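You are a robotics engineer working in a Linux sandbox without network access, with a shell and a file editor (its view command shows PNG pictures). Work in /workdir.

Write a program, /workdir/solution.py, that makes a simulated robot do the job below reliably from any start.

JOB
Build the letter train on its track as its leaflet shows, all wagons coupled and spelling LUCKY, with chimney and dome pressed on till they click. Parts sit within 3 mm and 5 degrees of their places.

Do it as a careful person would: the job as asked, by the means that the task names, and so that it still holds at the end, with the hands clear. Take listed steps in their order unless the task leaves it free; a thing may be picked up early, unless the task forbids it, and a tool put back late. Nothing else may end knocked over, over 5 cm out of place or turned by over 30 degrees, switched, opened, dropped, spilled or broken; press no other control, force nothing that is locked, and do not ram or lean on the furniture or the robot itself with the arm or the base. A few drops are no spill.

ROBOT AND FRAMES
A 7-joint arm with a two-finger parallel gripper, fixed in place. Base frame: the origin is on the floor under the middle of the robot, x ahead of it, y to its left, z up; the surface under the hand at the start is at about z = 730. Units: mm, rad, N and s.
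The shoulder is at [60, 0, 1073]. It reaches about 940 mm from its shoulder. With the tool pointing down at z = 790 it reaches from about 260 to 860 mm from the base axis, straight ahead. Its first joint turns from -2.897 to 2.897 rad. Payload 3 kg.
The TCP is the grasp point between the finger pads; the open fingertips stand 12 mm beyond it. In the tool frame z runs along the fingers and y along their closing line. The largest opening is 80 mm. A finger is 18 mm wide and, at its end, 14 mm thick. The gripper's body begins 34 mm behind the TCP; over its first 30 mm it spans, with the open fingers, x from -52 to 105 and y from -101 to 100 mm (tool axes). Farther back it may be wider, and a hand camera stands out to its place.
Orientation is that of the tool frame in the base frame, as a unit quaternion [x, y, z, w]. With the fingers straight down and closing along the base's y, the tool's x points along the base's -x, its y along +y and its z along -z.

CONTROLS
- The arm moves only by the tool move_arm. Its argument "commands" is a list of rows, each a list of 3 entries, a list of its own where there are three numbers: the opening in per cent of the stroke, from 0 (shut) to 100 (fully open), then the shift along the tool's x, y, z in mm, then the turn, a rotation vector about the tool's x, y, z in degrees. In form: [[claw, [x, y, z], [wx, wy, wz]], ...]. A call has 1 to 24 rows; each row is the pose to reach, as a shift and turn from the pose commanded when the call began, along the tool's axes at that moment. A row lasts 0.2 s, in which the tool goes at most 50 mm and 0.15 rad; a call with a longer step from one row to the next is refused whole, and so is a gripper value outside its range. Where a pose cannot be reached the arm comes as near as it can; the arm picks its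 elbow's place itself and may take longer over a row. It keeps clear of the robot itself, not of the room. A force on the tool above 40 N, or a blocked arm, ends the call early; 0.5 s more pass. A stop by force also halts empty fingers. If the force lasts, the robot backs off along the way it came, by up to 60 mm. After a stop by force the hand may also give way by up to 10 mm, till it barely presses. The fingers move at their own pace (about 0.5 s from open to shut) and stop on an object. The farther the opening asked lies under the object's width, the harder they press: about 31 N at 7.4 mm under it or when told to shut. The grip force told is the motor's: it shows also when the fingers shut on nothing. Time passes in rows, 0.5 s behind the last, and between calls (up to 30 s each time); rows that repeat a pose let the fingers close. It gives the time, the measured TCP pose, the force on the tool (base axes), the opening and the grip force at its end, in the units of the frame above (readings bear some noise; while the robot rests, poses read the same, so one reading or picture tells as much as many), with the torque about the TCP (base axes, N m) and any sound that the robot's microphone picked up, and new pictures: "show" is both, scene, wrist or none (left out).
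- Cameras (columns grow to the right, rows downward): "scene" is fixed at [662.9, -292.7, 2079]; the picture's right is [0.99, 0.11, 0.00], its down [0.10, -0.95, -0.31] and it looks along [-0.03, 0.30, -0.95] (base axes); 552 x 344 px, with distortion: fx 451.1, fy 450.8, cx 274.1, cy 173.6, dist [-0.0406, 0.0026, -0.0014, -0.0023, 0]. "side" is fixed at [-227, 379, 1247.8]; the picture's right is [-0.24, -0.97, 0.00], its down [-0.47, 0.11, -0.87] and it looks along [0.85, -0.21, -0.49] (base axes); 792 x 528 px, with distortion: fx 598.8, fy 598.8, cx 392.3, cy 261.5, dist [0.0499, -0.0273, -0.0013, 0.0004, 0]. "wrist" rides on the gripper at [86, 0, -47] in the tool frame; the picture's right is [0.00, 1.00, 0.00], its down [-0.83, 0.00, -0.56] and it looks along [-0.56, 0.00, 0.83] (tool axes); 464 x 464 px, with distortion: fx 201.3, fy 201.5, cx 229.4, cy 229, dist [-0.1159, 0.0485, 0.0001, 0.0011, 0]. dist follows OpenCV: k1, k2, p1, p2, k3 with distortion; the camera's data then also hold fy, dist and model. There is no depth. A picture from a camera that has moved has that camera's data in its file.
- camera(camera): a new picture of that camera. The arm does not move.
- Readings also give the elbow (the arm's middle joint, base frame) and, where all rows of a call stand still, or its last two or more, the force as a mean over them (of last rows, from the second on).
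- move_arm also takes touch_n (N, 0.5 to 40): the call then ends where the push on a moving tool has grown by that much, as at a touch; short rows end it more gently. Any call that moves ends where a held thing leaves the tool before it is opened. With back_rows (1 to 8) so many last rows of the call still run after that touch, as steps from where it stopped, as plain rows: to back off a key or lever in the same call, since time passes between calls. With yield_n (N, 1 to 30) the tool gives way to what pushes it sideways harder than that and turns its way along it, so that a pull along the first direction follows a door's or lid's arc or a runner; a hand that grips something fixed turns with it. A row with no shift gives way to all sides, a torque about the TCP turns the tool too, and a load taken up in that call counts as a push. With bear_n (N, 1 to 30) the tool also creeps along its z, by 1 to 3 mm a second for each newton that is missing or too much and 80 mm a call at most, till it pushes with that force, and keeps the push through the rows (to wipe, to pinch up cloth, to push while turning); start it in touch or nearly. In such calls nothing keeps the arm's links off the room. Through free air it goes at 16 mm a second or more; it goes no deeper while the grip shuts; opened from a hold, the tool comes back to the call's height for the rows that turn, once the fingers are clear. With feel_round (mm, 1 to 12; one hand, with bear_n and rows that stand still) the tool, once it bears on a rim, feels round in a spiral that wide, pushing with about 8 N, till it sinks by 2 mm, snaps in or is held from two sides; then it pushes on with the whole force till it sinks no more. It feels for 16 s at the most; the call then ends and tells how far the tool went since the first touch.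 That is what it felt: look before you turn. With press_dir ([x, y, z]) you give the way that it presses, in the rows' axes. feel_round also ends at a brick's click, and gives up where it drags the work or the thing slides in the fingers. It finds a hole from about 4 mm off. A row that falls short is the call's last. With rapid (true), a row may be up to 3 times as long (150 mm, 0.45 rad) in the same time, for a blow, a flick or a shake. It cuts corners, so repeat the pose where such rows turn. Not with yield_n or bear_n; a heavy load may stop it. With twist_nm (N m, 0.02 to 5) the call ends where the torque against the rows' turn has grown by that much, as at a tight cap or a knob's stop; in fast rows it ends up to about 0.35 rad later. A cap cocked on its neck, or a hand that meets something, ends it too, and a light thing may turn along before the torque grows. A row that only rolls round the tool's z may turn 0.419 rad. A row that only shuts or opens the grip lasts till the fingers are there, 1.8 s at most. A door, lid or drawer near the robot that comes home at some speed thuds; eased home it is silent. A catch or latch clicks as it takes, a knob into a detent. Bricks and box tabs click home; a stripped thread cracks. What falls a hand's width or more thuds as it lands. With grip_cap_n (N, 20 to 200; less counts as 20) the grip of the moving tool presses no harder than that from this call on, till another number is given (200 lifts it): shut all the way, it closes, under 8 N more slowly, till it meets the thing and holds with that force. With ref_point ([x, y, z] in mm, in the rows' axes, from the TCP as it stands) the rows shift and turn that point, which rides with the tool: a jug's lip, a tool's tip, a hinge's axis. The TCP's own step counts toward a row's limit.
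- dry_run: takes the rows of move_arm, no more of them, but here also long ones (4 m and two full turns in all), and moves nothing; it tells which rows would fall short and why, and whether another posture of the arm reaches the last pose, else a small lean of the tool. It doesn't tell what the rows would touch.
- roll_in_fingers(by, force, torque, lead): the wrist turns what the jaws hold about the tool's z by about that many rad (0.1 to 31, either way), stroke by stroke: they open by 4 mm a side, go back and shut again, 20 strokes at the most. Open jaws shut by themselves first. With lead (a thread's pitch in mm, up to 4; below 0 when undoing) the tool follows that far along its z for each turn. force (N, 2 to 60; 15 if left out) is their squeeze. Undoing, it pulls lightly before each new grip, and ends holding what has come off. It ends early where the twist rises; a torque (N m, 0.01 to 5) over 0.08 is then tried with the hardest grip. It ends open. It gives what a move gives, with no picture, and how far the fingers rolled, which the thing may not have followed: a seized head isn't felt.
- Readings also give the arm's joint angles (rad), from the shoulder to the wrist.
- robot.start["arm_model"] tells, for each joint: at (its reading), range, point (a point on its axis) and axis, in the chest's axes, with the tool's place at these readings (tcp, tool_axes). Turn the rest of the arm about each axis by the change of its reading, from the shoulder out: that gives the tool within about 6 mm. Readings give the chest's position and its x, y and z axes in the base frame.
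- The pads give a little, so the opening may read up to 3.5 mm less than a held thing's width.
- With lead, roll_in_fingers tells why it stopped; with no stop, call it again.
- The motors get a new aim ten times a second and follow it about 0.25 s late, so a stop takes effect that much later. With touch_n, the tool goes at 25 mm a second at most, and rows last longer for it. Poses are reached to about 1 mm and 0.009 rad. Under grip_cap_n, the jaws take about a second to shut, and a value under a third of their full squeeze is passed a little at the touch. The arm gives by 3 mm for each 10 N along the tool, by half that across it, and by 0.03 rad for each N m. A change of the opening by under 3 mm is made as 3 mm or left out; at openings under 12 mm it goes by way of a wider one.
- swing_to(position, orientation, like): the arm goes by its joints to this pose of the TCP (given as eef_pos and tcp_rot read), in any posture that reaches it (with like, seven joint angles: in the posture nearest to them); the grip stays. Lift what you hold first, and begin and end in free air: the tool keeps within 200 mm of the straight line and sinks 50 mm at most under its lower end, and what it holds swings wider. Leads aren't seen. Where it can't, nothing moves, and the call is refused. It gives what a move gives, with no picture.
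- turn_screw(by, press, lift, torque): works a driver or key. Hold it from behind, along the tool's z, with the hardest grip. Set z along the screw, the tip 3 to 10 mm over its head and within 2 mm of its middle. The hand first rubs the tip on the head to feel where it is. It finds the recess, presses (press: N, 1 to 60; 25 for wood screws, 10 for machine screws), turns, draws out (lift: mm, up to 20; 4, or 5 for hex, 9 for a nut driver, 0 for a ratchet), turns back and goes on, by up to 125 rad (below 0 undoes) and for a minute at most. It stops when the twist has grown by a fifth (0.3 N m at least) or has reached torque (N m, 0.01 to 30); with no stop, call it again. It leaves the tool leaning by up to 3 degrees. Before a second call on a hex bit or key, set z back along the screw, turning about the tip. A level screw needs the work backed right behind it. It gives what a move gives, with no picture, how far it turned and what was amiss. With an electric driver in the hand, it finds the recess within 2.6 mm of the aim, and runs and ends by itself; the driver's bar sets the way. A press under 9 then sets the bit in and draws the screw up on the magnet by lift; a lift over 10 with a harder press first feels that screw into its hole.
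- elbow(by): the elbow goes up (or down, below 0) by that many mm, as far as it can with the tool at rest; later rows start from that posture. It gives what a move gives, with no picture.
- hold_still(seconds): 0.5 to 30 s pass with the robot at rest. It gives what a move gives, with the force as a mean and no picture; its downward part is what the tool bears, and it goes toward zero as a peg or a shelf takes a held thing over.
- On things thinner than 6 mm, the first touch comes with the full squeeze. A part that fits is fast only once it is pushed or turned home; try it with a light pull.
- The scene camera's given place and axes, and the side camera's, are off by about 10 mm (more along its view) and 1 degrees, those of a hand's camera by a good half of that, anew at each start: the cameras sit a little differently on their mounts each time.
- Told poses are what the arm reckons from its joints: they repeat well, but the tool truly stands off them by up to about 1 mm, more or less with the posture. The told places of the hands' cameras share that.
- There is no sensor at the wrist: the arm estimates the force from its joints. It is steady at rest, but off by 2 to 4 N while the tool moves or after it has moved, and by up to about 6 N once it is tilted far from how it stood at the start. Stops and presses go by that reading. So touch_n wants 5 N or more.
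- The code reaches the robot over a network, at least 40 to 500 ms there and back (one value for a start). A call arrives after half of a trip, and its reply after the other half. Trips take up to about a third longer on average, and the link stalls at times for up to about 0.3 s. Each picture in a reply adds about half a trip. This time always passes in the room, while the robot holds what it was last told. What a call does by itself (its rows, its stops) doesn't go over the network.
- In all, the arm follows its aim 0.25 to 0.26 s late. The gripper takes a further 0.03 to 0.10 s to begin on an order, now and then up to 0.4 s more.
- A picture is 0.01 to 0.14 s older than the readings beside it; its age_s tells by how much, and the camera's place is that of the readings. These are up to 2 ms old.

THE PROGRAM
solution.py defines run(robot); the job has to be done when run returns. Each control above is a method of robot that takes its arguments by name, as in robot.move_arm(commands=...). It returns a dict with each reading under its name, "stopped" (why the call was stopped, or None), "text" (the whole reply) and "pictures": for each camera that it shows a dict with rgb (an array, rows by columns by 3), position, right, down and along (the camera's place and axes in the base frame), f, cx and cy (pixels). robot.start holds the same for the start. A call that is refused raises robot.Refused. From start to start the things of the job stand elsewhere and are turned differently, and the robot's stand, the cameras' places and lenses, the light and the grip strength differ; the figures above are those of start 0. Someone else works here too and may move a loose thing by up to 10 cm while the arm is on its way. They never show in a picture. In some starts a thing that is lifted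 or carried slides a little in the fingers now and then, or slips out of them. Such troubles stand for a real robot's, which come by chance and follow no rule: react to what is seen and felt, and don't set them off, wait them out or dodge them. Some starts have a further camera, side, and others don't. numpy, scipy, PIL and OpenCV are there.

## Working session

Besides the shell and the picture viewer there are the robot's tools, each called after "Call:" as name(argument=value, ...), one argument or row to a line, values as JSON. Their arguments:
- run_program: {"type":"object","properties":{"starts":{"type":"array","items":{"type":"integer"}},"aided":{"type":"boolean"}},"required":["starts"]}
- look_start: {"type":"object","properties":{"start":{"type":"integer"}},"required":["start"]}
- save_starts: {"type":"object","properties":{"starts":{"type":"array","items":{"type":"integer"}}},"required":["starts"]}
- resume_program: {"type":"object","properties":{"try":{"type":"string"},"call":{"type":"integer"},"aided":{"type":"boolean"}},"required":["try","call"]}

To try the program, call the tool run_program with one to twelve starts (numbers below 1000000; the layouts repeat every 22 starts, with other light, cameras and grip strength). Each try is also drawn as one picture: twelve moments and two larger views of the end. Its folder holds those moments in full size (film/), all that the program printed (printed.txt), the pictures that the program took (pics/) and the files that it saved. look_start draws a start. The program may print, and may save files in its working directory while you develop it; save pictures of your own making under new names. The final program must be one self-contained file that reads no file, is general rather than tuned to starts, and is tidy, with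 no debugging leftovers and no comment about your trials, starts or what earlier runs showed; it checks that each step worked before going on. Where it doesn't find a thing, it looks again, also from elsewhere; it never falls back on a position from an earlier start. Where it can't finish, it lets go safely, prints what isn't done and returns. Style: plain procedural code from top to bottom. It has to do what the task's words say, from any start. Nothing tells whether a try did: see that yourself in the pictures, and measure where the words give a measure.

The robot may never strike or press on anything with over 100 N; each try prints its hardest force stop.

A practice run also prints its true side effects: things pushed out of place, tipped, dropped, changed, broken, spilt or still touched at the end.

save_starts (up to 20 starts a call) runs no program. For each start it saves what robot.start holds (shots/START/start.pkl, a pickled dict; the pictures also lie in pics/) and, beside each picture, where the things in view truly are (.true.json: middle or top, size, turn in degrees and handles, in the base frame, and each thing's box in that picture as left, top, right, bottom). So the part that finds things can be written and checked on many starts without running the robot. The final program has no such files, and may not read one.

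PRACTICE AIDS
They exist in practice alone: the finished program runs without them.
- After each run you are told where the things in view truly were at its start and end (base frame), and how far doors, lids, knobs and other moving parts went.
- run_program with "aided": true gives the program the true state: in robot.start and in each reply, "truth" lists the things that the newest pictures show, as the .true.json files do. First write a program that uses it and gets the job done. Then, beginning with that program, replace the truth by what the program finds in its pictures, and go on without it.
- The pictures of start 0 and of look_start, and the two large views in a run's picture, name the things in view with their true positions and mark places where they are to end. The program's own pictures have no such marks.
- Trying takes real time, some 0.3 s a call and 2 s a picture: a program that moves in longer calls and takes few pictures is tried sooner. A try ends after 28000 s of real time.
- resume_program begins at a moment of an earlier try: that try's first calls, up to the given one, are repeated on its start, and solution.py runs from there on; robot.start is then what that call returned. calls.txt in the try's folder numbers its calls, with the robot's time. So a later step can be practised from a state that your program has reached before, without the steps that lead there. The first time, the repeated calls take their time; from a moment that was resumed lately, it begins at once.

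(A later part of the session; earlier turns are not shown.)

```bash
cd /workdir && cat src/d_arm.py src/e_look.py
```

```text
# ---------------------------------------------------------------- the arm and the room it has

MAP_CORNER, MAP_CELL, MAP_SIZE = np.array([-1000., -1200.]), 1.25, 1920


def make_arm(start):
    model = start["arm_model"]
    chest = frame(start["chest position"], np.array(start["chest axes"]).T)
    points = apply(chest, model["point"])
    tool = chest @ frame(model["tcp"], Rotation.from_matrix(np.array(model["tool_axes"]).T).as_matrix())
    return Bag(at=np.array(model["at"]), limits=np.array(model["range"]).T, points=points, tool=tool,
               axes=unit(np.array(model["axis"]) @ chest[:3, :3].T), shoulder=points[0])


def forward(arm, joints):
    """For rows of joint angles: the tool's poses, how each joint would move it, and the wrist's centre."""
    link, points, axes = frame(np.zeros((len(joints), 3))), [], []
    for point, axis, change in zip(arm.points, arm.axes, (joints - arm.at).T):
        points.append(apply(link, point))
        axes.append(link[:, :3, :3] @ axis)
        swing = rotation_of(change[:, None] * axis)
        link = link @ frame(point - swing @ point, swing)
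    tools, points, axes = link @ arm.tool, np.stack(points, 1), np.stack(axes, 1)
    return tools, np.concatenate([np.cross(axes, tools[:, None, :3, 3] - points) / 300, axes], 2), points[:, 5]


def converge(arm, goals, joints):
    """Joint angles for a stack of tool poses, found from a guess; and a strain that is inf where there are none."""
    low, high = arm.limits
    damping = np.diag([1e-4, 1e-4, .1, 1e-4, .005, 1e-4, 1e-4])
    for _ in range(20):
        tools, rates, _ = forward(arm, joints)
        miss = np.c_[(goals[:, :3, 3] - tools[:, :3, 3]) / 300,
                     vector_of(goals[:, :3, :3] @ np.swapaxes(tools[:, :3, :3], 1, 2))]
        step = np.linalg.solve(rates @ np.swapaxes(rates, 1, 2) + damping, rates @ miss[..., None])[..., 0]
        joints = joints + step / np.maximum(np.abs(step).max(1, keepdims=True) / .5, 1)
        joints[:, 3] = np.maximum(joints[:, 3], .62)
    joints[:, 6] = (joints[:, 6] - low[6]) % (2 * np.pi) + low[6]
    spare = np.minimum(joints - low, high - joints).min(1)
    strain = (4 * np.maximum(1 - joints[:, 3], 0) + 4 * np.maximum(.4 - spare, 0) + 1.5 * np.abs(joints[:, 2])
              + np.interp(np.abs(joints[:, 4]), (0, 2, 2.9), (0, .6, 5)) + 2 * np.maximum(.3 - np.abs(joints[:, 5]), 0))
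    return joints, np.where((length(miss) < .003) & (spare > .1), strain, np.inf)


def solve_joints(arm, goals):
    """Elbow-up joint angles for a stack of tool poses, and their strain."""
    wrists = goals[:, :3, 3] - 207 * goals[:, :3, 2] - arm.shoulder
    bearing = np.arctan2(wrists[:, 1], wrists[:, 0])
    local = rotation_of(-bearing[:, None] * Z) @ goals[:, :3, :3]
    spin = np.arctan2(local[:, 1, 0] + local[:, 0, 1], local[:, 1, 1] - local[:, 0, 0])
    roll = np.arctan2(local[:, 1, 2], -local[:, :, 2] @ unit((1, 0, .55)))
    guess = np.tile([0, .4, 0, 1.7, 0, 1.04, 0], (len(goals), 1))
    guess[:, 0], guess[:, 6] = bearing, spin
    joints, strain = converge(arm, goals, guess)
    again = np.flatnonzero((strain > 1) & (goals[:, 2, 2] > -.94))
    guess[:, 4], guess[:, 5], guess[:, 6] = roll, .6, spin - .8 * roll
    other, other_strain = converge(arm, goals[again], guess[again])
    better = other_strain < strain[again]
    joints[again[better]], strain[again[better]] = other[better], other_strain[better]
    return joints, strain


def hand_solids(opening, margin=0.0):
    """Both fingers and the gripper's body in the tool frame."""
    solids = []
    for side in (-1, 1):
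        def section(inner, outer, half, z):
            return rect(-half - margin, half + margin, side * (opening / 2 + inner - margin),
                        side * (opening / 2 + outer + margin), z)
        solids += [loft([section(0, 14, 9, 12), section(0, 14, 9, -6)]),
                   loft([section(5, 15, 9, -6), section(12, 27, 10.5, -24)]),
                   loft([section(5, 27, 10.5, -24), section(5, 27, 10.5, -34)])]
    return solids + [box(-19 - margin, 19 + margin, -103 - margin, 103 + margin, -130, -34 + margin)]


def make_hand():
    """Points on one finger, and on all that rides above the fingers."""
    z, across, deep = grid((12, 9, 5, 1, -3, -6, -10, -15, -20, -24, -34), np.linspace(-1, 1, 5), np.linspace(0, 1, 4)).T
    half, inner, outer = (np.interp(z, (-24, -7, -6), sizes) for sizes in ((10.5, 9, 9), (12, 5, 0), (27, 15, 14)))
    finger = np.c_[across * half, inner + deep * (outer - inner), z]
    body = join("pale", hand_solids(0, 3)[6:] + [
        box(-56, -20, -20, 20, -88, -40), box(20, 70, -12, 12, -105, -60), box(68, 110, -22, 22, -90, -34),
        lathe((0, 0, 0), Z, [(-290, 55), (-100, 50)])])
    near, far = sample_skin(body, 7).points, sample_skin(body, 18).points
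    return Bag(finger=finger, body=np.vstack([near[near[:, 2] > -62], far[far[:, 2] <= -62]]))


def hand_points(cell, opening):
    finger = cell.hand.finger + Y * opening / 2
    return np.vstack([finger, finger * (1, -1, 1), cell.hand.body])


def map_cells(points):
    cells = np.clip(((points[..., :2] - MAP_CORNER) / MAP_CELL).astype(int), 0, MAP_SIZE - 1)
    return cells[..., 0], cells[..., 1]


def map_heights(cell, margin, without=()):
    """The height of whatever stands within margin of each place."""
    heights = np.full((MAP_SIZE, MAP_SIZE), cell.table, np.float32)
    for thing in cell.things:
        if thing.pose is not None and thing is not cell.held and not any(thing is other for other in without):
            points = apply(thing.pose, thing.model.skin.points)
            np.maximum.at(heights, map_cells(points), points[:, 2].astype(np.float32))
    cv2.circle(heights, [int(index) for index in map_cells(cell.arm.shoulder)[::-1]], int(150 / MAP_CELL), 1300, -1)
    size = 2 * round(margin / MAP_CELL) + 1
    return cv2.dilate(heights, cv2.getStructuringElement(cv2.MORPH_ELLIPSE, (size, size)))


def headroom(heights, poses, points):
    """How far the lowest of the points stays above the map, for each of a stack of poses."""
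    rooms = [np.zeros(0)]
    for first in range(0, len(poses), 200):
        moved = apply(poses[first:first + 200], points)
        rooms.append((moved[..., 2] - heights[map_cells(moved)]).min(1))
    return np.concatenate(rooms)


def lose(thing):
    thing.last_seen, thing.pose, thing.seated = apply(thing.pose, thing.model.middle), None, False


def note(cell, reply):
    cell.reply, cell.joints, cell.width = reply, np.array(reply["joint angles"]), reply["width"]
    cell.tool = frame(reply["eef_pos"], Rotation.from_quat(reply["tcp_rot"]).as_matrix())
    cell.clicked |= any(sound in reply["text"] for sound in ("snap", "click"))
    if cell.held and cell.width < 4:
        lose(cell.held)
        cell.held = None
    if cell.held:
        cell.held.pose = cell.tool @ cell.in_hand


def follow(cell, poses, **options):
    """Moves the tool through the poses, one to a row. False if the move was cut short."""
    origin, held = cell.tool, cell.held
    for first in range(0, len(poses), 24):
        stretch = np.array(poses[first:first + 24])
        rows = [[cell.opening * 1.25, step[:3].tolist(), np.degrees(step[3:]).tolist()]
                for step in untwist(inverse(origin) @ stretch)]
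        note(cell, cell.robot.move_arm(commands=rows, **options))
        origin = stretch[-1]
        if cell.reply["stopped"] or cell.held is not held or gap(origin, cell.tool)[0] > 12:
            return False
    return True


def line(start, end, stride):
    """Poses at even steps on the straight way from start to end."""
    distance, angle = gap(start, end)
    count = int(max(distance / stride, angle / min(stride, 7))) + 1
    shares = np.arange(1, count + 1)[:, None] / count
    swing = vector_of(start[:3, :3].T @ end[:3, :3])
    return frame(start[:3, 3] + shares * (end[:3, 3] - start[:3, 3]), start[:3, :3] @ rotation_of(shares * swing))


def glide(cell, goal, stride=20, **options):
    return follow(cell, line(cell.tool, goal, stride), **options)


def set_opening(cell, opening):
    if opening != cell.opening:
        cell.opening = opening
        follow(cell, [cell.tool])


def thin_out(poses, stride):
    """As few of the closely spaced poses as rows of that length allow."""
    kept = [poses[0]]
    for pose, following in zip(poses[1:], poses[2:]):
        distance, angle = gap(kept[-1], following)
        if distance > stride or angle > stride / 5.6:
            kept.append(pose)
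    return kept[1:] + [poses[-1]]


def carried_points(cell):
    """Points on the hand and on what it holds, in the tool frame."""
    load = [apply(cell.in_hand, cell.held.model.probes.points)] if cell.held else []
    return np.vstack([hand_points(cell, cell.width)] + load)


def route(cell, goal, joints):
    """Poses from here to goal: straight up, across as low as there is room, and straight down.

    A load is carried more slowly, and well in from the table's near edge.
    """
    heights, points, stride = map_heights(cell, 9), carried_points(cell), 30 if cell.held else 42
    shares = np.linspace(0, 1, 16 + int(np.abs(joints - cell.joints) @ (70, 70, 70, 55, 35, 35, 30)))[:, None]
    way = forward(cell.arm, cell.joints + shares * (joints - cell.joints))[0]
    misses = untwist(inverse(way[[0, -1]]) @ (cell.tool, goal))
    way = way @ twist(misses[0] + shares * (misses[1] - misses[0]))
    inward = (cell.arm.shoulder - way[:, :3, 3]) * (1, 1, 0)
    ways = [shifted(way, bow * unit(inward) * np.sin(np.pi * shares)) for bow in (0, 50, 110)]
    for way in ways if cell.held else ():
        exposed = np.clip(-180 - apply(inverse(cell.bench), way[:, :3, 3])[:, 1], 0, np.maximum(770 - length(inward), 0))
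        ramp = np.minimum(shares, 1 - shares) * (gap(cell.tool, goal)[0] + 4 * gap(cell.tool, goal)[1]) * 1.5
        way[:, :3, 3] += np.minimum(exposed[:, None], ramp) * cell.bench[:3, 1]
    needs = [way[:, 2, 3] + 9 - headroom(heights, way, points) for way in ways]
    best = np.argmin([need.max() + 20 * bow for bow, need in enumerate(needs)])
    across, short = ways[best], needs[best] > way[:, 2, 3]
    if not short.any():
        return thin_out(across, stride) + [goal]
    across[:, 2, 3] = np.maximum(across[:, 2, 3], needs[best][short].max())
    return [*line(cell.tool, across[0], 30), across[0], *thin_out(across, stride), across[-1], *line(across[-1], goal, 30), goal]


def turn_joints(cell, joints):
    """Takes the arm to these joint angles, in short swings. False if the robot finds no way."""
    for way in np.linspace(cell.joints, joints, 2 + int(np.abs(joints - cell.joints)[:4].max() / .8))[1:]:
        pose = forward(cell.arm, way[None])[0][0]
        try:
            note(cell, cell.robot.swing_to(position=pose[:3, 3].tolist(), like=way.tolist(),
                                           orientation=Rotation.from_matrix(pose[:3, :3]).as_quat().tolist()))
        except cell.robot.Refused:
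            return False
    return True


def swing(cell, goal, joints):
    """Goes high up, and by the joints to above goal, so that the arm takes about that posture.

    If the forearm is caught behind the post on the robot's stand, it is raised and brought round on the inside.
    """
    glide(cell, shifted(cell.tool, Z * max(TABLE + 260 - cell.tool[2, 3], 1)))
    above = shifted(goal, Z * max(TABLE + 260 - goal[2, 3], 1))
    (end,), (strain,) = converge(cell.arm, above[None], joints[None])
    if np.isfinite(strain) and not turn_joints(cell, end) and cell.joints[1] < -.3 and not cell.held:
        pivot = frame(cell.arm.shoulder)
        follow(cell, pivot @ frame(rotation=turn(Z, np.arange(3, 22, 3))) @ inverse(pivot) @ cell.tool)
        raised = np.r_[cell.joints[:3], 1.1, cell.joints[4:]]
        for way in (raised, np.r_[.6, -.6, 0, 1.3, 0, end[5:]], np.r_[.6, end[1:]], end):
            turn_joints(cell, way)


def travel(cell, goal, joints):
    """Takes the tool to goal, by way of a swing where the arm's posture is in the way. True if it gets there."""
    held = cell.held
    for attempt in range(2):
        if attempt or cell.joints[1] < 0:
            swing(cell, goal, joints)
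        follow(cell, route(cell, goal, joints))
        if cell.held is not held or length(cell.reply["contact_force"]) > 20:
            return False
        if gap(cell.tool, goal)[0] < 5 and gap(cell.tool, goal)[1] < 2:
            return True
    return False


def settle(cell, goal, point, within, away=Z):
    """Brings a point that rides with the tool to within that distance of where goal puts it.

    The joints stick a little, so each correction comes in by the same small loop.
    """
    aside = unit(np.cross(Z, goal[:3, 3] - cell.arm.shoulder))
    loop = [shifted(goal, by * away + out * aside) for by, out in ((9, 2), (9, 2), (7, 0), (3.5, 0), (0, 0))]
    for _ in range(5):
        follow(cell, loop)
        if length(np.cross(apply(cell.tool, point) - apply(goal, point), away)) < within and gap(cell.tool, goal)[1] < .8:
            break


# ---------------------------------------------------------------- looking

STATIONS = np.array([(-440, -150), (-235, -150), (-30, -150), (175, -150), (380, -150), (540, -120), (400, 20),
                     (130, 0), (-130, 0), (-400, 20), (-600, -150)])


def take_view(cell):
    view = make_view(cell.robot.camera(camera="wrist")["pictures"]["wrist"])
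    view.width = cell.width
    return prepare(cell, view)


def inspect(cell, target, distance, count, earlier=()):
    """Pictures of a point from about that distance, from sides that differ as much as the arm allows."""
    bearing, rise, offset, scale = grid(np.arange(0, 360, 15), (35, 50, 65, 80), (6, 22, 38), (1, 1.4)).T
    lean = 90 - rise - offset
    rotations = turn(Z, bearing) @ turn(Y, 180 - lean)
    sights = rotations @ np.stack([-np.sin(np.radians(offset)), 0 * offset, np.cos(np.radians(offset))], 1)[..., None]
    sights = sights[..., 0]
    eyes = target - sights * distance * scale[:, None]
    poses = frame(eyes - rotations @ cell.lens[:3, 3], rotations)
    joints, strain = solve_joints(cell.arm, poses)
    heights = map_heights(cell, 10)
    way = target + np.linspace(.3, .7, 20)[:, None, None] * (eyes - target)
    hidden = (way[..., 2] < heights[map_cells(way)] - 12).any(0)
    cost = strain + np.abs(lean) / 50 + np.abs(rise - 52) / 50 + 2 * (scale - 1) + 2 * hidden
    cost[headroom(heights, poses, carried_points(cell)) < 14] = np.inf
    used, views = [unit(target - view.told[:3, 3]) for view in earlier], []
    for _ in range(count + 3):
        if len(views) == count or not np.isfinite(cost).any():
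            break
        alike = np.max([np.maximum(sights @ sight, .45) for sight in used], 0) if used else 0
        best = np.argmin(cost + 6 * alike + .25 * length(joints - cell.joints))
        cost[best] = np.inf
        if travel(cell, poses[best], joints[best]):
            views.append(take_view(cell))
            used.append(sights[best])
    return views


def parts_of(cell):
    return [thing for thing in cell.things if not thing.model.flat]


def middle_of(thing):
    return apply(thing.pose, thing.model.middle)


def riders_of(cell, base):
    """All that sits on a thing, each after what it sits on."""
    direct = [part for part in parts_of(cell) if part.seated and part.seat.base is base]
    return direct + [rider for part in direct for rider in riders_of(cell, part)]


def home_of(thing):
    """Where a thing belongs, counted from the track as it lies."""
    return home_of(thing.seat.base) @ thing.seat.offset if thing.seat else thing.pose


def vehicle_of(part):
    return vehicle_of(part.seat.base) if part.seat.base.seat else part


def is_sound(fit):
    """Whether enough of a thing's edges are found; the better its paint shows, the fewer will do."""
    return fit is not None and fit.edges > (
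        .52 if fit.shown < .15 else np.interp(fit.paint, (.1, .2, .7, .9), (.6, .45, .45, .36)))


def is_belied(fit):
    """Whether the pictures show the place of a thing, and not the thing."""
    return fit is not None and fit.shown > .3 and fit.paint < 0 and fit.edges < .45


def refit(cell, thing, views, firm=None, reaches=(5, 4, 3, 2, 2)):
    """A fit of a thing about where it is thought to be; None if the views don't show that place."""
    model, others = thing.model, placed(cell, thing)
    views = facing(views, model, thing.pose, 6)
    if views:
        pose = refine(model, thing.pose, views, others, firm, reaches)
        return judge(model, pose, views, others, gather_evidence(views, model, others))


def update(cell, thing, views, firm=None):
    """Corrects a thing's pose from the views; False if they don't bear it out."""
    fit = refit(cell, thing, views, firm)
    if is_sound(fit):
        thing.pose = fit.pose
    return is_sound(fit)


def hold_of(thing):
    """How firmly a thing that others sit on is held to its known pose."""
    return stiffness((.3, 1, .4), (.1, .05, .15)) if thing.model.flat else stiffness((1.5, 1.5, .4), (.5, .5, 1.5))


def follow_vehicle(cell, vehicle, views):
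    """Finds how far a vehicle has rolled along the track, by its own edges and those of all that it carries."""
    group = [(part, part.pose, facing(views, part.model, part.pose, 4)) for part in [vehicle] + riders_of(cell, vehicle)]
    along = vehicle.seat.base.pose[:3, 0]

    def roll(by):
        for part, pose, _ in group:
            part.pose = shifted(pose, by * along)
        return sum(edge_support(part.model, part.pose, near, placed(cell, part))[0] for part, _, near in group) - abs(by)

    roll(max(np.arange(-6, 6.1, .6), key=roll))


def examine(cell, part, expected=False):
    """Takes close pictures of a part and finds anew how it lies. Gives the views, or None if the part is lost."""
    model, others, place = part.model, placed(cell, part), middle_of(part)
    set_opening(cell, 80)
    views = inspect(cell, place, 105 + model.radius, 3)
    fits = [refit(cell, part, views)]
    if not (expected and is_sound(fits[0]) and fits[0].edges > .6):
        fits.append(search_near(model, place, views, others, gather_evidence(views, model, others)))
    fit = max(filter(None, fits), key=lambda fit: fit.merit, default=None)
    if not is_sound(fit):
        return lose(part)
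    part.pose = fit.pose
    return views


def find_bench(cell):
    """The track's rough place, as a frame that has the robot on its -y side. None if no picture shows it."""
    span = np.arange(-900, 901, 40)
    guesses = level_poses(frame(Z * TABLE), span, span, np.arange(0, 360, 12))
    guesses = guesses[np.abs(length(guesses[:, :2, 3]) - 600) < 330]
    pictures = list(cell.robot.start["pictures"].values())
    for bearing in (40, -10, -60, 90, None):
        views = [make_view(picture) for picture in pictures]
        for view in views:
            view.hidden = np.zeros(view.image.shape[:2], bool)
            label_pixels(view, find_white([view]))
        pose, share = find_flat(cell.models["track"], views, guesses, [])
        if share > .13:
            return pose @ frame(rotation=turn(Z, 180 * (apply(inverse(pose), cell.arm.shoulder)[1] > 0)))
        if bearing is not None:
            lookout = frame(rotation=turn(Z, bearing)) @ frame((430, 0, 1150), turn(Y, 180) @ turn(Z, 180))
            travel(cell, lookout, solve_joints(cell.arm, lookout[None])[0][0])
            pictures = [cell.robot.camera(camera=name)["pictures"][name] for name in ("scene", "wrist")]


def tour(cell, stations):
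    """Pictures of these (x, y) of the bench."""
    return [view for x, y in stations for view in inspect(cell, apply(cell.bench, (x, y, 25)), 260, 3)]


def find_furniture(cell, views):
    """Finds the track, the two boards and the leaflet. False if one of them doesn't show."""
    def find(name, xs, ys, headings=np.arange(-18, 19, 6)):
        thing = named(cell, name)[0]
        model, others = thing.model, placed(cell, thing)
        pose, share = find_flat(model, views, level_poses(cell.bench, xs, ys, headings), others)
        thing.pose = refine(model, pose, facing(views, model, pose, 8), others, LEVEL, (8, 6, 4, 3))
        shares.append(share)
        return apply(inverse(cell.bench), thing.pose[:3, 3])[0]

    shares, xs, ys = [], np.arange(-600, 401, 25), np.arange(-300, -80, 25)
    find("track", np.arange(-140, 141, 20), np.arange(-120, 121, 20), (-12, 0, 12, 168, 180, 192))
    one = find("engine board", xs, ys)
    between = (one + find("engine board", xs[np.abs(xs - one) > 340], ys)) / 2
    find("engine board", between - np.arange(150, 301, 25), ys)
    find("letter board", between + np.arange(150, 301, 25), ys)
    find("leaflet", np.arange(-300, 301, 25), np.arange(20, 260, 20))
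    return min(shares[:-1]) > .08 and shares[-1] > .02


def take_stock(cell, views):
    """Drops the poses that the views speak against, and searches them for every part that is missing."""
    for part in parts_of(cell):
        if part.pose is not None and part is not cell.held and is_belied(refit(cell, part, views)):
            lose(part)
    for part in parts_of(cell):
        if part.pose is None:
            fit = search(cell, part, views)
            if fit and fit.edges > .2 and fit.merit > 0:
                part.pose, part.doubtful = fit.pose, fit.edges < .55 or fit.paint < .3
    for part in parts_of(cell):
        if part.pose is not None and part.doubtful:
            part.doubtful = False
            examine(cell, part)


def survey(cell):
    """Finds all things, and learns how the hand camera sits. False if the track can't be found."""
    cell.bench = find_bench(cell)
    if cell.bench is None:
        return False
    things = cell.things
    cell.things = [Bag(model=cell.models["leaflet"], pose=cell.bench @ frame((x, 60, 0))) for x in (-200, 200)]
    cell.things += [Bag(model=join_slab(), pose=cell.bench @ frame((x, y, 0))) for x, y in grid((-400, 0, 400), [-150])]
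    views = tour(cell, STATIONS[:5])
    cell.things = things
    cell.white, cell.mount = find_white(views), mount_from_pads(cell, views)
    if not find_furniture(cell, [prepare(cell, view) for view in views]):
        return False
    refine_mount(cell, views, (5, 4, 3, 3, 2, 2))
    take_stock(cell, [prepare(cell, view) for view in views])
    return True


def join_slab():
    return Bag(skin=Bag(points=grid(np.arange(-200, 200, 8), np.arange(-220, 220, 8), [80])), paint=None)


def look_for(cell, part):
    """Looks for a lost part: around where it was last seen, then all over the bench and beyond. True if found."""
    set_opening(cell, 80)
    stations = list(STATIONS)
    if part.last_seen is not None:
        last = apply(inverse(cell.bench), part.last_seen)[:2]
        stations = [last] + sorted(stations, key=lambda station: length(station - last))
    for station in stations:
        take_stock(cell, tour(cell, [station]))
        if part.pose is not None:
            return True
    return False


def named(cell, name):
    return [thing for thing in cell.things if thing.name == name]
```

```bash
cd /workdir && cat src/f_plan.py
```

```text
# ---------------------------------------------------------------- grips and plans

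BLIND = 60


def sample_grips(model):
    """Tool poses on a part at which both pads hold it, with the width held, the opening needed and a cost."""
    centre = model.middle * Z
    reach = 6 * int(length(model.corners - centre).max() / 6 + 3)
    span = np.arange(-reach, reach + 1)
    cells, pad = grid(span, span), grid(np.arange(-8, 9), np.arange(-8, 9))
    off_grooves = (np.abs(pad) > 2).all(1)
    x, z = grid(span[12:-12:1 if model.round else 2], span[12:-12:1 if model.round else 2]).T.astype(int) + reach
    ceiling = np.interp(span - span[x, None], (-21, -20, 23, 24, 64, 65), (-40, -34, -34, -60, -60, -34))
    found = []
    for closing in (Y, Z, -Z) if model.round else (Y, -Y, X, -X, Z, -Z):
        along = Y if closing[2] else -Z
        down = np.c_[np.cross(closing, along), closing, along]
        origins = centre + cells @ down[:, ::2].T
        faces = np.array([100 - cast(model, origins + 100 * way, -way)[0].clip(0, 200) for way in (closing, -closing)])
        for pitch in turn(Y, np.arange(0, 1 if model.round and closing[2] else 360, 15)):
            source = np.clip(np.round(cells @ pitch[::2, ::2].T) + reach, 0, 2 * reach).astype(int)
            relief = faces[:, source @ (len(span), 1)].reshape(2, len(span), -1)
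            inner, outer, shank, channel = (ndimage.maximum_filter(relief, (1, *size))
                                            for size in ((13, 13), (21, 21), (25, 29), (25, 1)))
            top, nearest = inner[:, x, z], np.where(relief[0] > -99, span, 999).min(1)
            channel = np.maximum.accumulate(channel, 2)[:, x, z + 11]
            opening = top.sum(0) + 2 * (channel - top).max(0) + 9
            fits = ((outer[:, x, z] - top < .9) & (shank[:, x, np.maximum(z - 23, 0)] - top < 3.5)).all(0)
            fits &= (top.sum(0) > 8) & (opening < 79) & (nearest - span[z, None] > ceiling).all(1)
            under = relief[:, x[fits, None] + pad[:, 0].astype(int), z[fits, None] + pad[:, 1].astype(int)]
            touch = (under > top[:, fits, None] - .4).all(0)
            share = touch / np.maximum(touch.sum(1, keepdims=True), 1)
            middle = share @ pad
            spread = np.einsum("nk,ki,kj->nij", share, pad, pad) - middle[:, :, None] * middle[:, None]
            narrow, wide = np.sqrt(np.abs(np.linalg.eigvalsh(spread)) + 1e-6).T
            local = np.c_[span[x], (top[0] - top[1]) / 2, span[z]][fits]
            contact = centre + (local + np.insert(middle, 1, 0, 1)) @ (down @ pitch).T
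            cost = 4 / wide + 2 / (narrow + 1) + length(middle) / 5 + length(contact[:, :2]) / 12 + contact[:, 2] / 60
            cost += 3 * (wide < 2.2) + np.where((touch & off_grooves).sum(1) > 2, 0, np.inf)
            poses = frame(centre + (local - 3 * Z) @ (down @ pitch).T, down @ pitch)
            good = choice_of_grips(model, poses, opening[fits], cost)
            found.append((poses[good], top.sum(0)[fits][good], opening[fits][good], cost[good], 0 * good + len(found)))
    return Bag(**dict(zip(("poses", "widths", "openings", "costs", "kinds"), map(np.concatenate, zip(*found)))))


def floor_room(model, poses, openings):
    """For each way in which a part can lie or stand: how far the fingertips of each grip stay above the floor."""
    floors = np.vstack([model.rests, model.tilts, [np.eye(4)]]) @ model.twins[::12 if model.round else 1, None]
    tools = floors.reshape(-1, 1, 4, 4) @ poses
    return tools[..., 2, 3] + 12 * tools[..., 2, 2] - 9 * np.abs(tools[..., 2, 0]) - (openings / 2 + 14) * np.abs(tools[..., 2, 1])


def choice_of_grips(model, poses, openings, costs):
    """Of grips from one direction: a spread of the firm ones, and the firmest for each two ways that the part can lie."""
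    order = np.argsort(costs)[:(costs < 10).sum()]
    firm = order[costs[order] < min(costs.min(initial=9) + 2, 6.5)]
    chosen = [firm[::1 + len(firm) // 50], order[::1 + len(order) // 15]]
    rooms = floor_room(model, poses[order], openings[order])
    for one, other in combinations([*(rooms > 2.2), *(rooms > 4)], 2):
        chosen.append(order[one & other][:1])
    return np.unique(np.concatenate(chosen))


def some(grips, index):
    return Bag(**{key: values[index] for key, values in vars(grips).items()})


def sample_rests(model):
    """The ways in which a part lies still, as poses on the plane z = 0."""
    centre = np.average(model.skin.points, 0, model.skin.areas)
    tipped = turn(Z, np.arange(0, 360, 30)) @ turn(X, 14) @ -Z
    rests = np.zeros((0, 4, 4))
    faces = ConvexHull(model.corners - centre).equations
    for down in faces[np.argsort(-faces[:, 3]), :3]:
        rotation = Rotation.align_vectors(-Z, down)[0].as_matrix()
        points = (model.corners - centre) @ rotation.T
        height = -points[:, 2].min()
        known = (rests[:, 2, :3] @ model.twins[:, :3, :3] @ -down > .95).any()
        square = np.abs(down).max() > .9 and down[2] < .5
        if square and not known and ((points @ tipped.T).max(0) > height - .05).all():
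            rests = np.concatenate([rests, frame(Z * height - rotation @ centre, rotation)[None]])
    return steadied(model, rests)


def sample_tilts(model):
    """Slanted poses from which a round part falls into one of its rests, and the number of that rest."""
    centre = np.average(model.skin.points, 0, model.skin.areas)
    tilts, rests = np.zeros((0, 4, 4)), []
    for number, rest in enumerate(model.rests if model.round else ()):
        for way in (Y,) if rest[2, 2] > .9 else (Y, -Y):
            rotations = turn(way, np.arange(0, 56)) @ rest[:3, :3]
            heights = -(rotations @ (model.corners - centre).T)[:, 2].min(1)
            safe = int(.55 * heights.argmax())
            if safe > 10:
                tilts = np.vstack([tilts, [frame(Z * heights[safe] - rotations[safe] @ centre, rotations[safe])]])
                rests.append(number)
    return tilts, rests


def steadied(model, poses):
    """Spins a round part about its axis, so that its y is level."""
    spin = np.degrees(np.arctan2(poses[..., 2, 1], poses[..., 2, 0]))
    return poses @ frame(rotation=turn(Z, spin)) if model.round else poses


def finger_room(cell, heights, tools, openings, step):
    fingers = [tools @ frame(side * Y * openings[:, None] / 2, turn(Z, 90 - 90 * side)) for side in (1, -1)]
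    return np.minimum(*(headroom(heights, finger, cell.hand.finger[::step]) for finger in fingers))


def hand_room(cell, heights, tools, openings, step=1):
    """How far the hand stays above the map in each pose; step thins out the points tested."""
    return np.minimum(finger_room(cell, heights, tools, openings, step), headroom(heights, tools, cell.hand.body[::step]))


def failures_near(cell, tools):
    """For each tool pose: how often one much like it has failed."""
    distances, angles = gap(tools, np.reshape(cell.shunned, (-1, 1, 4, 4)))
    return ((distances < 25) & (angles < 22)).sum(0)


def rate_grips(cell, model, poses, grips, maps, rough=False):
    """For each pose of a part and each grip: the best way for the arm to be there, and its cost (inf if none)."""
    twins = model.twins[::6 if rough and model.round else 1]
    tools = (steadied(model, poses)[:, None] @ twins)[:, None] @ grips.poses[:, None]
    shape, tools = tools.shape[:3], tools.reshape(-1, 4, 4)
    widths, openings = (np.broadcast_to(values[:, None], shape).ravel() for values in (grips.widths, grips.openings))
    lean = np.degrees(np.arccos(np.clip(-tools[:, 2, 2], -1, 1)))
    index = np.flatnonzero((lean < 77) & (np.abs(tools[:, 2, 1]) < .75))
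    for back, spread, step in ((0, openings, 23), (0, widths, 1), (0, openings, 1), (15, openings, 3),
                               (35, openings, 3), (55, openings, 3)):
        index = index[hand_room(cell, maps.tight, tools[index] @ frame(-back * Z), spread[index], step) > 1.2]
    costs, joints = np.full(len(tools), np.inf), np.zeros((len(tools), 7))
    joints[index], strain = solve_joints(cell.arm, tools[index])
    index, strain = index[np.isfinite(strain)], strain[np.isfinite(strain)]
    room = hand_room(cell, maps.wide, tools[index], openings[index], 2)
    costs[index] = strain + (lean[index] / 40) ** 2 + np.clip(4 - room, 0, 6) / 4
    wrists = forward(cell.arm, joints[index])[2]
    costs[index[wrists[:, 2] < maps.coarse[map_cells(wrists)] + 70]] = np.inf
    costs[index] += 4 * failures_near(cell, tools[index])
    best = costs.reshape(shape).argmin(2) + np.arange(shape[0] * shape[1]).reshape(shape[:2]) * shape[2]
    return Bag(costs=costs[best], tools=tools[best], joints=joints[best])


def map_room(cell, without):
    tight, wide = map_heights(cell, 2, without), map_heights(cell, 6, without)
    return Bag(tight=tight, wide=wide, coarse=cv2.dilate(wide, np.ones((101, 101))))


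def make_place(base, offset, entry=0, ahead=None, proud=0, settles=None):
    """A pose on a base. A part is lowered in by entry, may couple to the one ahead, and is let go proud of the pose."""
    return Bag(base=base, offset=offset, entry=entry, ahead=ahead, proud=proud, settles=settles)


def parking_places(cell, part):
    """Places at which a part could be put down for a while: the boards' free slots, and their near edges.

    At an edge the hand can lean low, because it hangs out over the table. Each place names the one it settles in.
    """
    model, places = part.model, []
    tight, wide = map_heights(cell, 8, [part]), map_heights(cell, 26, [part])
    for board in (thing for thing in placed(cell) if thing.model.paint == BOARD):
        top, half = board.pose[2, 3] + BOARD_TOP, board.model.high[0] - model.radius - 8
        for (number, rest), heading in product(enumerate(model.rests), frame(rotation=turn(Z, np.arange(0, 360, 30)))):
            poses = heading @ np.vstack([[rest], model.tilts[np.equal(model.tilted, number)]])
            corners = apply(poses[0], model.corners)
            y = board.model.low[1] + 7 + 5 * model.round - corners[corners[:, 2] < 1, 1].min()
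            spots = frame(grid(np.linspace(-half, half, 9), [y], [BOARD_TOP]))
            spots = spots[tight[map_cells(apply(board.pose @ spots @ poses[0], model.probes.points))].max(1) < top + 3]
            for spot in spots[np.unique(np.linspace(0, len(spots) - 1, min(len(spots), 3 - model.round)).astype(int))]:
                places += [make_place(board, offset, settles=len(places)) for offset in spot @ poses]
        for (x, size), heading in product(board.model.slots, (0, 180)):
            if size == model.tenon and wide[map_cells(apply(board.pose, (x, 51, 0)))] < top + 3:
                places.append(make_place(board, frame((x, 51, BOARD_TOP), turn(Z, heading)), 10, settles=len(places)))
    return places


def poses_of(places):
    return np.array([shifted(place.base.pose @ place.offset, Z * place.proud) for place in places])


def rate_picks(cell, part, grips, maps, twists):
    """Like rate_grips for a part as it lies, but also for grips that turn it a little as the fingers close."""
    middle = apply(part.pose, part.model.middle)
    poses = frame(middle, turn(Z, np.array(twists))) @ frame(-middle) @ part.pose
    ways = []
    for degrees, pose in zip(twists, poses):
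        wider = some(grips, slice(None))
        wider.openings = np.minimum(grips.openings + abs(degrees) * .8, 80)
        way = some(rate_grips(cell, part.model, pose[None], wider, maps), 0)
        way.openings, way.twists = wider.openings, degrees + 0 * wider.openings
        if degrees:
            index = np.flatnonzero(np.isfinite(way.costs))
            x, y, z = np.moveaxis(apply(inverse(way.tools[index]) @ part.pose, part.model.probes.points), -1, 0)
            struck = ((np.abs(x) < 13) & (z < 15) & (np.abs(y) > way.openings[index, None] / 2 - 4)) | (z < -31)
            way.costs[index] += np.where(struck.any(1), np.inf, 4 + (degrees / 8) ** 2)
        ways.append(way)
    best = np.argmin([way.costs for way in ways], 0), np.arange(len(grips.costs))
    return Bag(**{key: np.array([vars(way)[key] for way in ways])[best] for key in vars(ways[0])})


def shortlist(model, usable):
    """For each direction of the hand and each two situations, the best grip that would do in both."""
    grips = model.grips
    order, chosen = np.argsort(grips.costs), []
    for first, second in combinations([*usable, *(floor_room(model, grips.poses, grips.openings) > 2.2)], 2):
        both = order[(first & second)[order]]
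        chosen.append(both[np.unique(grips.kinds[both], return_index=True)[1]])
    return np.unique(np.concatenate(chosen))


def direct_costs(cell, part, seat, maps):
    """For each grip: how the part would be picked, and the cost of taking it on to its seat."""
    grips = grips_of(part.model)
    onward = rate_grips(cell, part.model, poses_of([seat]), grips, maps).costs[0] if seat else grips.costs + np.inf
    return rate_picks(cell, part, grips, maps, (0,)), onward


def plan_move(cell, part, seat, maps, keep_off=None):
    """The first grip on a part's way to its seat, and the places at which it may be set down.

    Where one grip can't take it there, the way leads over the boards, where the part is gripped anew.
    If there is no such way either, the plan is a blind one: to take the part into the open, however it then lies.
    Without a seat, the part is just put out of the way, far from the point keep_off.
    """
    model, places = part.model, [seat] if seat else []
    pick, onward = direct_costs(cell, part, seat, maps)
    grips, remaining = model.grips, np.zeros(len(places))
    if (pick.costs + grips.costs + onward).min() > 9:
        if not model.round and pick.costs.min() > 6:
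            pick = rate_picks(cell, part, grips, maps, (0, -8, 8, -16, 16, -24, 24))
        parkings = parking_places(cell, part)
        if parkings and np.isfinite(pick.costs).any():
            index = shortlist(model, [np.isfinite(pick.costs), np.isfinite(onward)])
            there = rate_grips(cell, model, poses_of(parkings), some(grips, index), maps, rough=True).costs
            ahead = np.array([np.inf if seat else 3 - place.entry / 4 for place in parkings])
            if keep_off is not None:
                ahead[length(poses_of(parkings)[:, :3, 3] - keep_off) < 220] = np.inf
            for _ in range(4):
                if seat:
                    leaving = 3 + (there + (grips.costs + onward)[index]).min(1, initial=np.inf)
                    ahead = np.minimum(ahead, leaving[[place.settles for place in parkings]])
                onward[index] = np.minimum(onward[index], (there + ahead[:, None]).min(0))
            places, remaining = places + parkings, np.r_[remaining, ahead]
    total = pick.costs + grips.costs + np.minimum(onward, BLIND)
    best = total.argmin()
    if np.isfinite(total[best]):
        return Bag(grip=some(grips, [best]), pick=some(pick, best), cost=total[best], places=places, remaining=remaining)


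def blockers(cell, part, plan):
    """The loose parts that are in the hand's way, if a much better plan than this one could be made without them."""
    loose = [other for other in parts_of(cell) if other.pose is not None and not other.seated and other is not part]
    maps, limit = map_room(cell, [part] + loose), plan.cost - 10 if plan else np.inf
    plan = plan_move(cell, part, part.seat, maps)
    if plan is None or plan.cost > limit:
        return []
    place, ends = choose_place(cell, part, plan, plan.grip, maps), [plan.pick.tools]
    if place and place.asked is part.seat:
        ends.append(place.base.pose @ place.offset @ plan.grip.poses[0])
    tools = np.vstack([np.array(ends) @ frame(-back * Z) for back in (0, 25, 55)])
    points = np.vstack([hand_points(cell, plan.pick.openings), apply(inverse(plan.grip.poses[0]), part.model.probes.points)])
    hand = apply(tools, points).reshape(-1, 3)

    def touched(other):
        outline = apply(other.pose, other.model.probes.points)
        return (outline[:, 2] + 3 > np.array([hand[near, 2].min(initial=np.inf) for near in
                                              KDTree(hand[:, :2]).query_ball_point(outline[:, :2], 7)])).any()
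    return list(filter(touched, loose))


def choose_place(cell, part, plan, grip, maps):
    """The best of a plan's places for a part held in this grip, with the tool's pose and the joints for it."""
    if not plan.places:
        return None
    ways = rate_grips(cell, part.model, poses_of(plan.places), grip, maps)
    best = (ways.costs[:, 0] + np.minimum(plan.remaining, BLIND)).argmin()
    if np.isfinite(ways.costs[best, 0]):
        place, way = plan.places[best], some(ways, (best, 0))
        offset = inverse(place.base.pose) @ way.tools @ inverse(grip.poses[0])
        return Bag(base=place.base, offset=offset, entry=place.entry, joints=way.joints, asked=place)


def grips_of(model):
    if model.grips is None:
        model.rests = sample_rests(model)
        model.tilts, model.tilted = sample_tilts(model)
        model.grips = sample_grips(model)
    return model.grips
```

```bash
cd /workdir && cat src/g_work.py src/h_track.py
```

```text
# ---------------------------------------------------------------- picking and placing

def standoff(model, grip):
    """How far the tool must draw back from a grip till the fingertips are clear of the part."""
    return 24 - apply(inverse(grip), model.corners)[:, 2].min()


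def see_in_hand(cell, view):
    """Finds how the held part sits between the fingers; False if the picture doesn't show it there.

    One picture tells little along its line of sight, so the part is taken to be as gripped unless it has clearly slid.
    """
    part, lever = cell.held, adjoint(cell.gripped)
    firm, loose = (lever.T @ stiffness(*errors) @ lever for errors in (((.8, .8, .8), (1, 1.5, 1)), ((4, .8, 4), (3, 12, 3))))
    sight = unit(part.model.middle - apply(inverse(cell.gripped) @ cell.lens, np.zeros(3)))
    depth = np.r_[sight, np.cross(part.model.middle, sight)] / .08
    part.pose = cell.tool @ cell.gripped
    fits = [refit(cell, part, [view], firm + np.outer(depth, depth)), refit(cell, part, [view], loose, (10, 8, 6, 4, 3, 2, 2))]
    if None in fits or max(fit.edges for fit in fits) < .55:
        model, others = part.model, placed(cell, part)
        evidence = gather_evidence([view], model, others)
        x, z, pitch = grid(np.arange(-12, 13, 3), np.arange(-6, 19, 3), np.arange(-60, 61, 10)).T
        poses = cell.tool @ frame(np.c_[x, 0 * x, z], turn(Y, pitch)) @ cell.gripped
        for pose in distinct(model, poses[np.argsort(-rate(model, poses, evidence))[:100]], 6):
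            fits.append(judge(model, refine(model, pose, [view], others, loose), [view], others, evidence))
    fit = max(filter(None, fits), key=lambda fit: fit.merit + 20 * fit.edges * (fit is fits[0]), default=None)
    if is_sound(fit):
        cell.in_hand = inverse(cell.tool) @ fit.pose
        cell.gripped = cell.gripped if fit is fits[0] else cell.in_hand
    part.pose = cell.tool @ cell.in_hand
    return is_sound(fit)


def grasp(cell, part, plan):
    """Grips a part as planned. False if that didn't work."""
    grip, tool = plan.grip.poses[0], plan.pick.tools
    back = frame(-Z * standoff(part.model, grip))
    if not travel(cell, tool @ back, plan.pick.joints):
        cell.shunned.append(tool)
        return False
    before = part.pose
    if not update(cell, part, [take_view(cell)], stiffness(1, 1)) or gap(before, part.pose)[0] > 5:
        return False
    tool = part.pose @ inverse(before) @ tool
    cell.opening = float(plan.pick.openings)
    settle(cell, tool @ back, -back[:3, 3], .5, -tool[:3, 2])
    arrived = glide(cell, tool, 4, touch_n=8)
    if arrived:
        for opening in np.arange(cell.opening, max(plan.grip.widths[0], 12), -4) if plan.pick.twists else ():
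            set_opening(cell, float(opening))
        set_opening(cell, 0)
    if not arrived or abs(cell.width - plan.grip.widths[0]) > (2.5 if plan.pick.twists else 5):
        cell.shunned.append(tool)
        set_opening(cell, float(plan.pick.openings))
        glide(cell, tool @ back, 10)
        return False
    cell.in_hand = inverse(cell.tool) @ tool @ inverse(grip)
    cell.in_hand[1, 3] = inverse(grip)[1, 3]
    cell.held, cell.gripped = part, cell.in_hand
    return True


def let_go(cell, opening):
    """Opens the fingers and draws them back from the part."""
    back = standoff(cell.held.model, inverse(cell.in_hand))
    cell.held = None
    set_opening(cell, float(opening))
    glide(cell, cell.tool @ frame(-Z * back), 8)


def ring_miss(pose, ahead):
    """The way from the ring of a wagon in that pose to the pin of the vehicle ahead, in the wagon's frame."""
    return (apply(inverse(pose) @ ahead.pose, (ahead.model.high[0] - 4.8, 0, 0)) + 37 * X) * (1, 1, 0)


def aim_at(place):
    """The pose that a part is to take; a wagon's ring has to meet the pin of the vehicle ahead."""
    pose, ahead = place.base.pose @ place.offset, place.asked.ahead
    miss = ring_miss(pose, ahead) if ahead else np.zeros(3)
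    return pose @ frame(miss - np.clip(miss, (-.5, -.2, 0), (.5, .2, 0)))


def lower_onto(cell, place):
    """Carries the held part over its place, lines it up by sight and lowers it. True once it is down.

    Where it lands on a rim, it is raised and tried a little to one side.
    """
    part, ahead = cell.held, place.asked.ahead
    if not travel(cell, shifted(aim_at(place) @ inverse(cell.in_hand), Z * (place.entry + 14)), place.joints):
        return False
    across = unit(cell.tool[:3, 1] * (1, 1, 0))
    for along, aside in ((0, 0), (0, 0), (1.4, 0), (-1.4, 0), (0, 1.2), (0, -1.2), (2.8, 0), (-2.8, 0)):
        view, before = take_view(cell), cell.in_hand
        if not see_in_hand(cell, view) or gap(before, cell.in_hand)[0] > 4 or gap(before, cell.in_hand)[1] > 8:
            return False
        for guide in filter(None, (place.base, ahead)):
            fit = refit(cell, guide, [view], hold_of(guide))
            guide.pose = fit.pose if is_sound(fit) else guide.pose
            if is_belied(fit) and guide.model.paint != BOARD:
                cell.upset = True
                return False
        goal = aim_at(place)
        tool = shifted(goal, along * np.cross(Z, across) + aside * across) @ inverse(cell.in_hand)
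        settle(cell, shifted(tool, Z * (place.entry + 3)), cell.in_hand[:3, 3], .3)
        glide(cell, shifted(tool, Z * -.6), 1.5, touch_n=7)
        if cell.held is not part:
            return False
        if part.pose[2, 3] - goal[2, 3] < (2 if place.entry else 4):
            return True
        glide(cell, shifted(tool, Z * (place.entry + 10)), 5)
        if cell.held is not part:
            return False
    return False


def draw_up(cell):
    """Rolls the vehicle that the held part is, or is plugged into, to its own place along the track."""
    part, start, home = cell.held, cell.held.pose, home_of(cell.held)
    along, vehicle = home[:3, 0], vehicle_of(part)
    for _ in range(5):
        miss = (home - part.pose)[:3, 3] @ along
        if abs(miss) > .7:
            glide(cell, shifted(cell.tool, np.clip(miss, -1.5, 1.5) * along + .2 * Z), 1, touch_n=7)
        if cell.held is None:
            return
    for other in [vehicle] + riders_of(cell, vehicle):
        if other is not part:
            other.pose = shifted(other.pose, along * ((part.pose - start)[:3, 3] @ along))


def set_down_anywhere(cell):
    """Lowers the held part onto the nearest roomy spot of a board, just as it is held, and lets go."""
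    part = cell.held
    spots = np.vstack([apply(board.pose, grid(np.arange(-110, 111, 20), (-45, -15, 15), [BOARD_TOP]))
                       for board in placed(cell) if board.model.paint == BOARD])
    crowding = sum(map_heights(cell, part.model.radius + margin)[map_cells(spots)] - spots[:, 2] for margin in (6, 16, 30))
    tools = shifted(cell.tool, spots - middle_of(part))
    tools[:, 2, 3] += 20 - headroom(map_heights(cell, 5), tools, carried_points(cell))
    joints, strain = solve_joints(cell.arm, tools)
    costs = strain + crowding / 5 + length(spots - middle_of(part)) / 200
    if np.isfinite(costs.min()):
        travel(cell, tools[costs.argmin()], joints[costs.argmin()])
    if cell.held:
        room = headroom(map_heights(cell, 2), cell.tool[None], carried_points(cell))[0]
        glide(cell, shifted(cell.tool, -Z * max(room + 1, 0)), 2, touch_n=6)
    if cell.held:
        let_go(cell, min(cell.width + 14, 80))


def move_part(cell, part, plan, maps):
    """Carries out a plan's first move. Gives the place at which the part was set down, or None."""
    if not grasp(cell, part, plan):
        return None
    glide(cell, shifted(cell.tool, Z * 25), 5)
    grip = plan.grip
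    for _ in range(3):
        if cell.held is None or not see_in_hand(cell, take_view(cell)):
            break
        distance, angle = gap(inverse(cell.in_hand), grip.poses[0])
        if distance > 2 or angle > 5:
            grip = some(grip, [0])
            grip.poses, grip.widths = inverse(cell.in_hand)[None], np.array([cell.width])
            grip.openings = np.minimum(grip.openings + max(cell.width - plan.grip.widths[0], 0), 80)
        place = None if cell.upset else choose_place(cell, part, plan, grip, maps)
        if place is None:
            parkings = parking_places(cell, part)
            place = choose_place(cell, part, Bag(places=parkings, remaining=[-p.entry / 4 for p in parkings]), grip, maps)
        if place is None:
            break
        if lower_onto(cell, place):
            if place.asked is part.seat and not part.model.round:
                draw_up(cell)
            if cell.held:
                let_go(cell, grip.openings[0])
            return place.asked
    if cell.held:
        set_down_anywhere(cell)


def put_aside(cell, part, keep_off=None):
    """Puts a part out of the way, on one of the boards."""
    for _ in range(3):
        if (part.pose is not None or look_for(cell, part)) and examine(cell, part):
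            maps = map_room(cell, [part])
            plan = plan_move(cell, part, None, maps, keep_off)
            if plan and move_part(cell, part, plan, maps):
                examine(cell, part, True)
                return


def press_home(cell, part):
    """Presses a part down its peg with the shut fingertips, till it clicks or the push is as hard as it may be.

    Where the hand has to lean, the tips' low edge goes over the peg: a push on the rim would jam the part.
    """
    bearing, lean, spin = grid(np.arange(0, 360, 15), (0, 8, 16, 24, 36), (0, 180)).T
    rotations = turn(Z, bearing) @ turn(Y, 180 - lean) @ turn(Z, spin)
    tips = 12 * Z - 6.5 * np.sign(rotations[:, 2, :1].round(3)) * X
    tools = frame(apply(part.pose, part.model.high * Z), rotations) @ frame(-tips)
    joints, strain = solve_joints(cell.arm, tools)
    costs = strain + lean / 6 + .1 * length(joints - cell.joints) + 2 * failures_near(cell, tools)
    costs[hand_room(cell, map_heights(cell, 4, [part]), tools, 0 * lean) < 4] = np.inf
    best = costs.argmin()
    if not np.isfinite(costs[best]) or not travel(cell, shifted(tools[best], Z * 25), joints[best]):
        return
    tool = tools[best]
    set_opening(cell, 0)
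    settle(cell, shifted(tool, Z * 7), tips[best], .5)
    idle = np.array(cell.reply["contact_force"])
    glide(cell, shifted(tool, Z * -7), 2, touch_n=5)
    for _ in range(20):
        push = cell.reply["contact_force"] - idle
        if cell.clicked or cell.reply["stopped"] and push[2] > 20 or push[2] > 34 or cell.tool[2, 3] < tool[2, 3] - 8:
            break
        glide(cell, shifted(cell.tool, push * (.25, .25, 0) - 2.5 * Z), 4)
    if not cell.clicked:
        cell.shunned.append(tool)
    for _ in range(2):
        glide(cell, shifted(tool, Z * 25), 8)


# ---------------------------------------------------------------- moving the track

# Faces to push on: the middle of the top edge, the way of the push, the height of the floor, the opening.
TRACK_FACES = (((-235.3, 0, 44.9), -X, DECK + 8, 28), ((271.8, 0, DECK), -X, 4, 56), ((0, 45, DECK), -Y, 4, 80),
               ((257, 0, 32.7), X, DECK, 28), ((-271.8, 0, DECK), X, 4, 56), ((0, -45, DECK), Y, 4, 80))


def find_track(cell, track):
    """Finds the track anew, about where it is thought to be. False if the pictures don't bear it out."""
    set_opening(cell, 80)
    views = [view for x in (-220, 220) for view in inspect(cell, apply(track.pose, (x, 0, DECK)), 190, 2)]
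    riders = [(part, inverse(track.pose) @ part.pose) for part in riders_of(cell, track)]
    others = [thing for thing in placed(cell, track) if not thing.seated]
    guesses = level_poses(levelled(track.pose), np.arange(-120, 121, 15), np.arange(-60, 61, 15), np.arange(-12, 13, 4))
    poses = track.pose, find_flat(track.model, views, guesses, others)[0]
    fits = []
    for pose in poses:
        pose = refine(track.model, pose, views, others, LEVEL, (10, 8, 6, 4, 3, 2, 2))
        fits.append((edge_support(track.model, pose, views, others), pose))
    (_, share), pose = max(fits, key=lambda fit: fit[0])
    if share > .3:
        track.pose = pose
        for part, offset in riders:
            part.pose = pose @ offset
    return share > .3


def push_track(cell, track, shift):
    """Pushes the track along one of its own axes with the sides of the fingertips, and finds it again.

    The fingers are spread to keep it straight, and shut where the hand has to lean sideways to reach it.
    """
    way, along = unit(shift), track.pose[:3, :3] @ unit(shift)
    across, riders = np.cross(Z, way), [track] + riders_of(cell, track)
    everything, fixed = map_heights(cell, 3), map_heights(cell, 5, riders)
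    options = []
    for (edge, face_way, floor, spread), (lean, tilt, spin), share in product(
            TRACK_FACES, grid(np.arange(-45, 46, 7.5), (0, -10, 10, -20, 20), (0, 180)), (1, .5)):
        if face_way @ way > .9:
            rotation = turn(way, tilt) @ turn(across, lean) @ np.c_[way, -across, -Z] @ turn(Z, spin)
            opening = 0 if tilt else spread
            fingers = hand_points(cell, opening)[:2 * len(cell.hand.finger)] @ rotation.T
            height = floor + 2.5 - fingers[:, 2].min()
            tips = fingers[fingers[:, 2] + height < edge[2] + 3]
            place = np.array(edge) * (1, 1, 0) + Z * height - way * ((tips @ way).max() + 6) - across * (tips @ across).mean()
            start = track.pose @ frame(place, rotation)
            tools = shifted(start, np.linspace(0, share * length(shift) + 6, 6)[:, None] * along)
            points = hand_points(cell, opening)
            if min(*headroom(everything, tools[:1], points), *headroom(fixed, tools, points)) > 1.5:
                joints, strain = solve_joints(cell.arm, tools)
                cost = strain.max() + abs(lean) / 15 + (lean > 0) + abs(tilt) / 4 + 8 * (1 - share)
                options.append((cost, tools[0], tools[-1], joints[0], opening))
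    cost, start, end, joints, opening = min(options, key=lambda option: option[0], default=[np.inf] * 5)
    if not np.isfinite(cost) or not travel(cell, shifted(start, Z * 30), joints):
        return False
    set_opening(cell, opening)
    settle(cell, shifted(start, Z * 18), 0 * Z, .7)
    if glide(cell, start, 3, touch_n=7):
        glide(cell, shifted(start, 10 * along), 1)
        glide(cell, end, 3, touch_n=16)
        moved = along * max((cell.tool - start)[:3, 3] @ along - 7, 0)
        for thing in riders:
            thing.pose = shifted(thing.pose, moved)
        glide(cell, shifted(cell.tool, -7 * along), 3)
    glide(cell, shifted(cell.tool, Z * 40), 8)
    return find_track(cell, track)


def needed_shift(cell, track):
    """The least shift of the track, in its own frame, that brings the whole train well within the arm's reach."""
    shifts = grid(np.arange(-240, 241, 10), np.arange(-40, 41, 5), [0])
    poses = track.pose @ frame(shifts)
    ends = apply(poses, [(-200, 0, 0), (212, 0, 0)])
    beyond = np.maximum(length((ends - cell.arm.shoulder)[..., :2]) - 800, 0)
    costs = beyond.sum(1) + np.abs(shifts) @ (.1, .6, 0) + 25 * (shifts != 0).sum(1)
    furniture = map_heights(cell, 10, [track] + parts_of(cell))
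    costs[(headroom(furniture, poses, track.model.probes.points) < -5) & shifts.any(1)] = np.inf
    return shifts[costs.argmin()]


def in_the_way(cell, track, shift):
    """The loose parts that the track would meet."""
    low, high = track.model.low + np.minimum(shift, 0) - 10, track.model.high + np.maximum(shift, 0) + 10
    loose = [part for part in parts_of(cell) if part.pose is not None and not part.seated]
    outlines = [apply(inverse(track.pose) @ part.pose, part.model.probes.points) for part in loose]
    return [part for part, points in zip(loose, outlines) if ((points > low) & (points < high))[:, :2].all(1).any()]


def move_track(cell, track, goal, within):
    """Pushes the track till its middle is about at goal, after clearing its way. False if it isn't there."""
    for _ in range(6):
        miss = apply(inverse(track.pose), goal) * (1, 1, 0)
        if length(miss) < within:
            return True
        shift = miss * (np.abs(miss) == np.abs(miss).max())
        for part in in_the_way(cell, track, shift):
            put_aside(cell, part)
        push_track(cell, track, shift)
    return False
```

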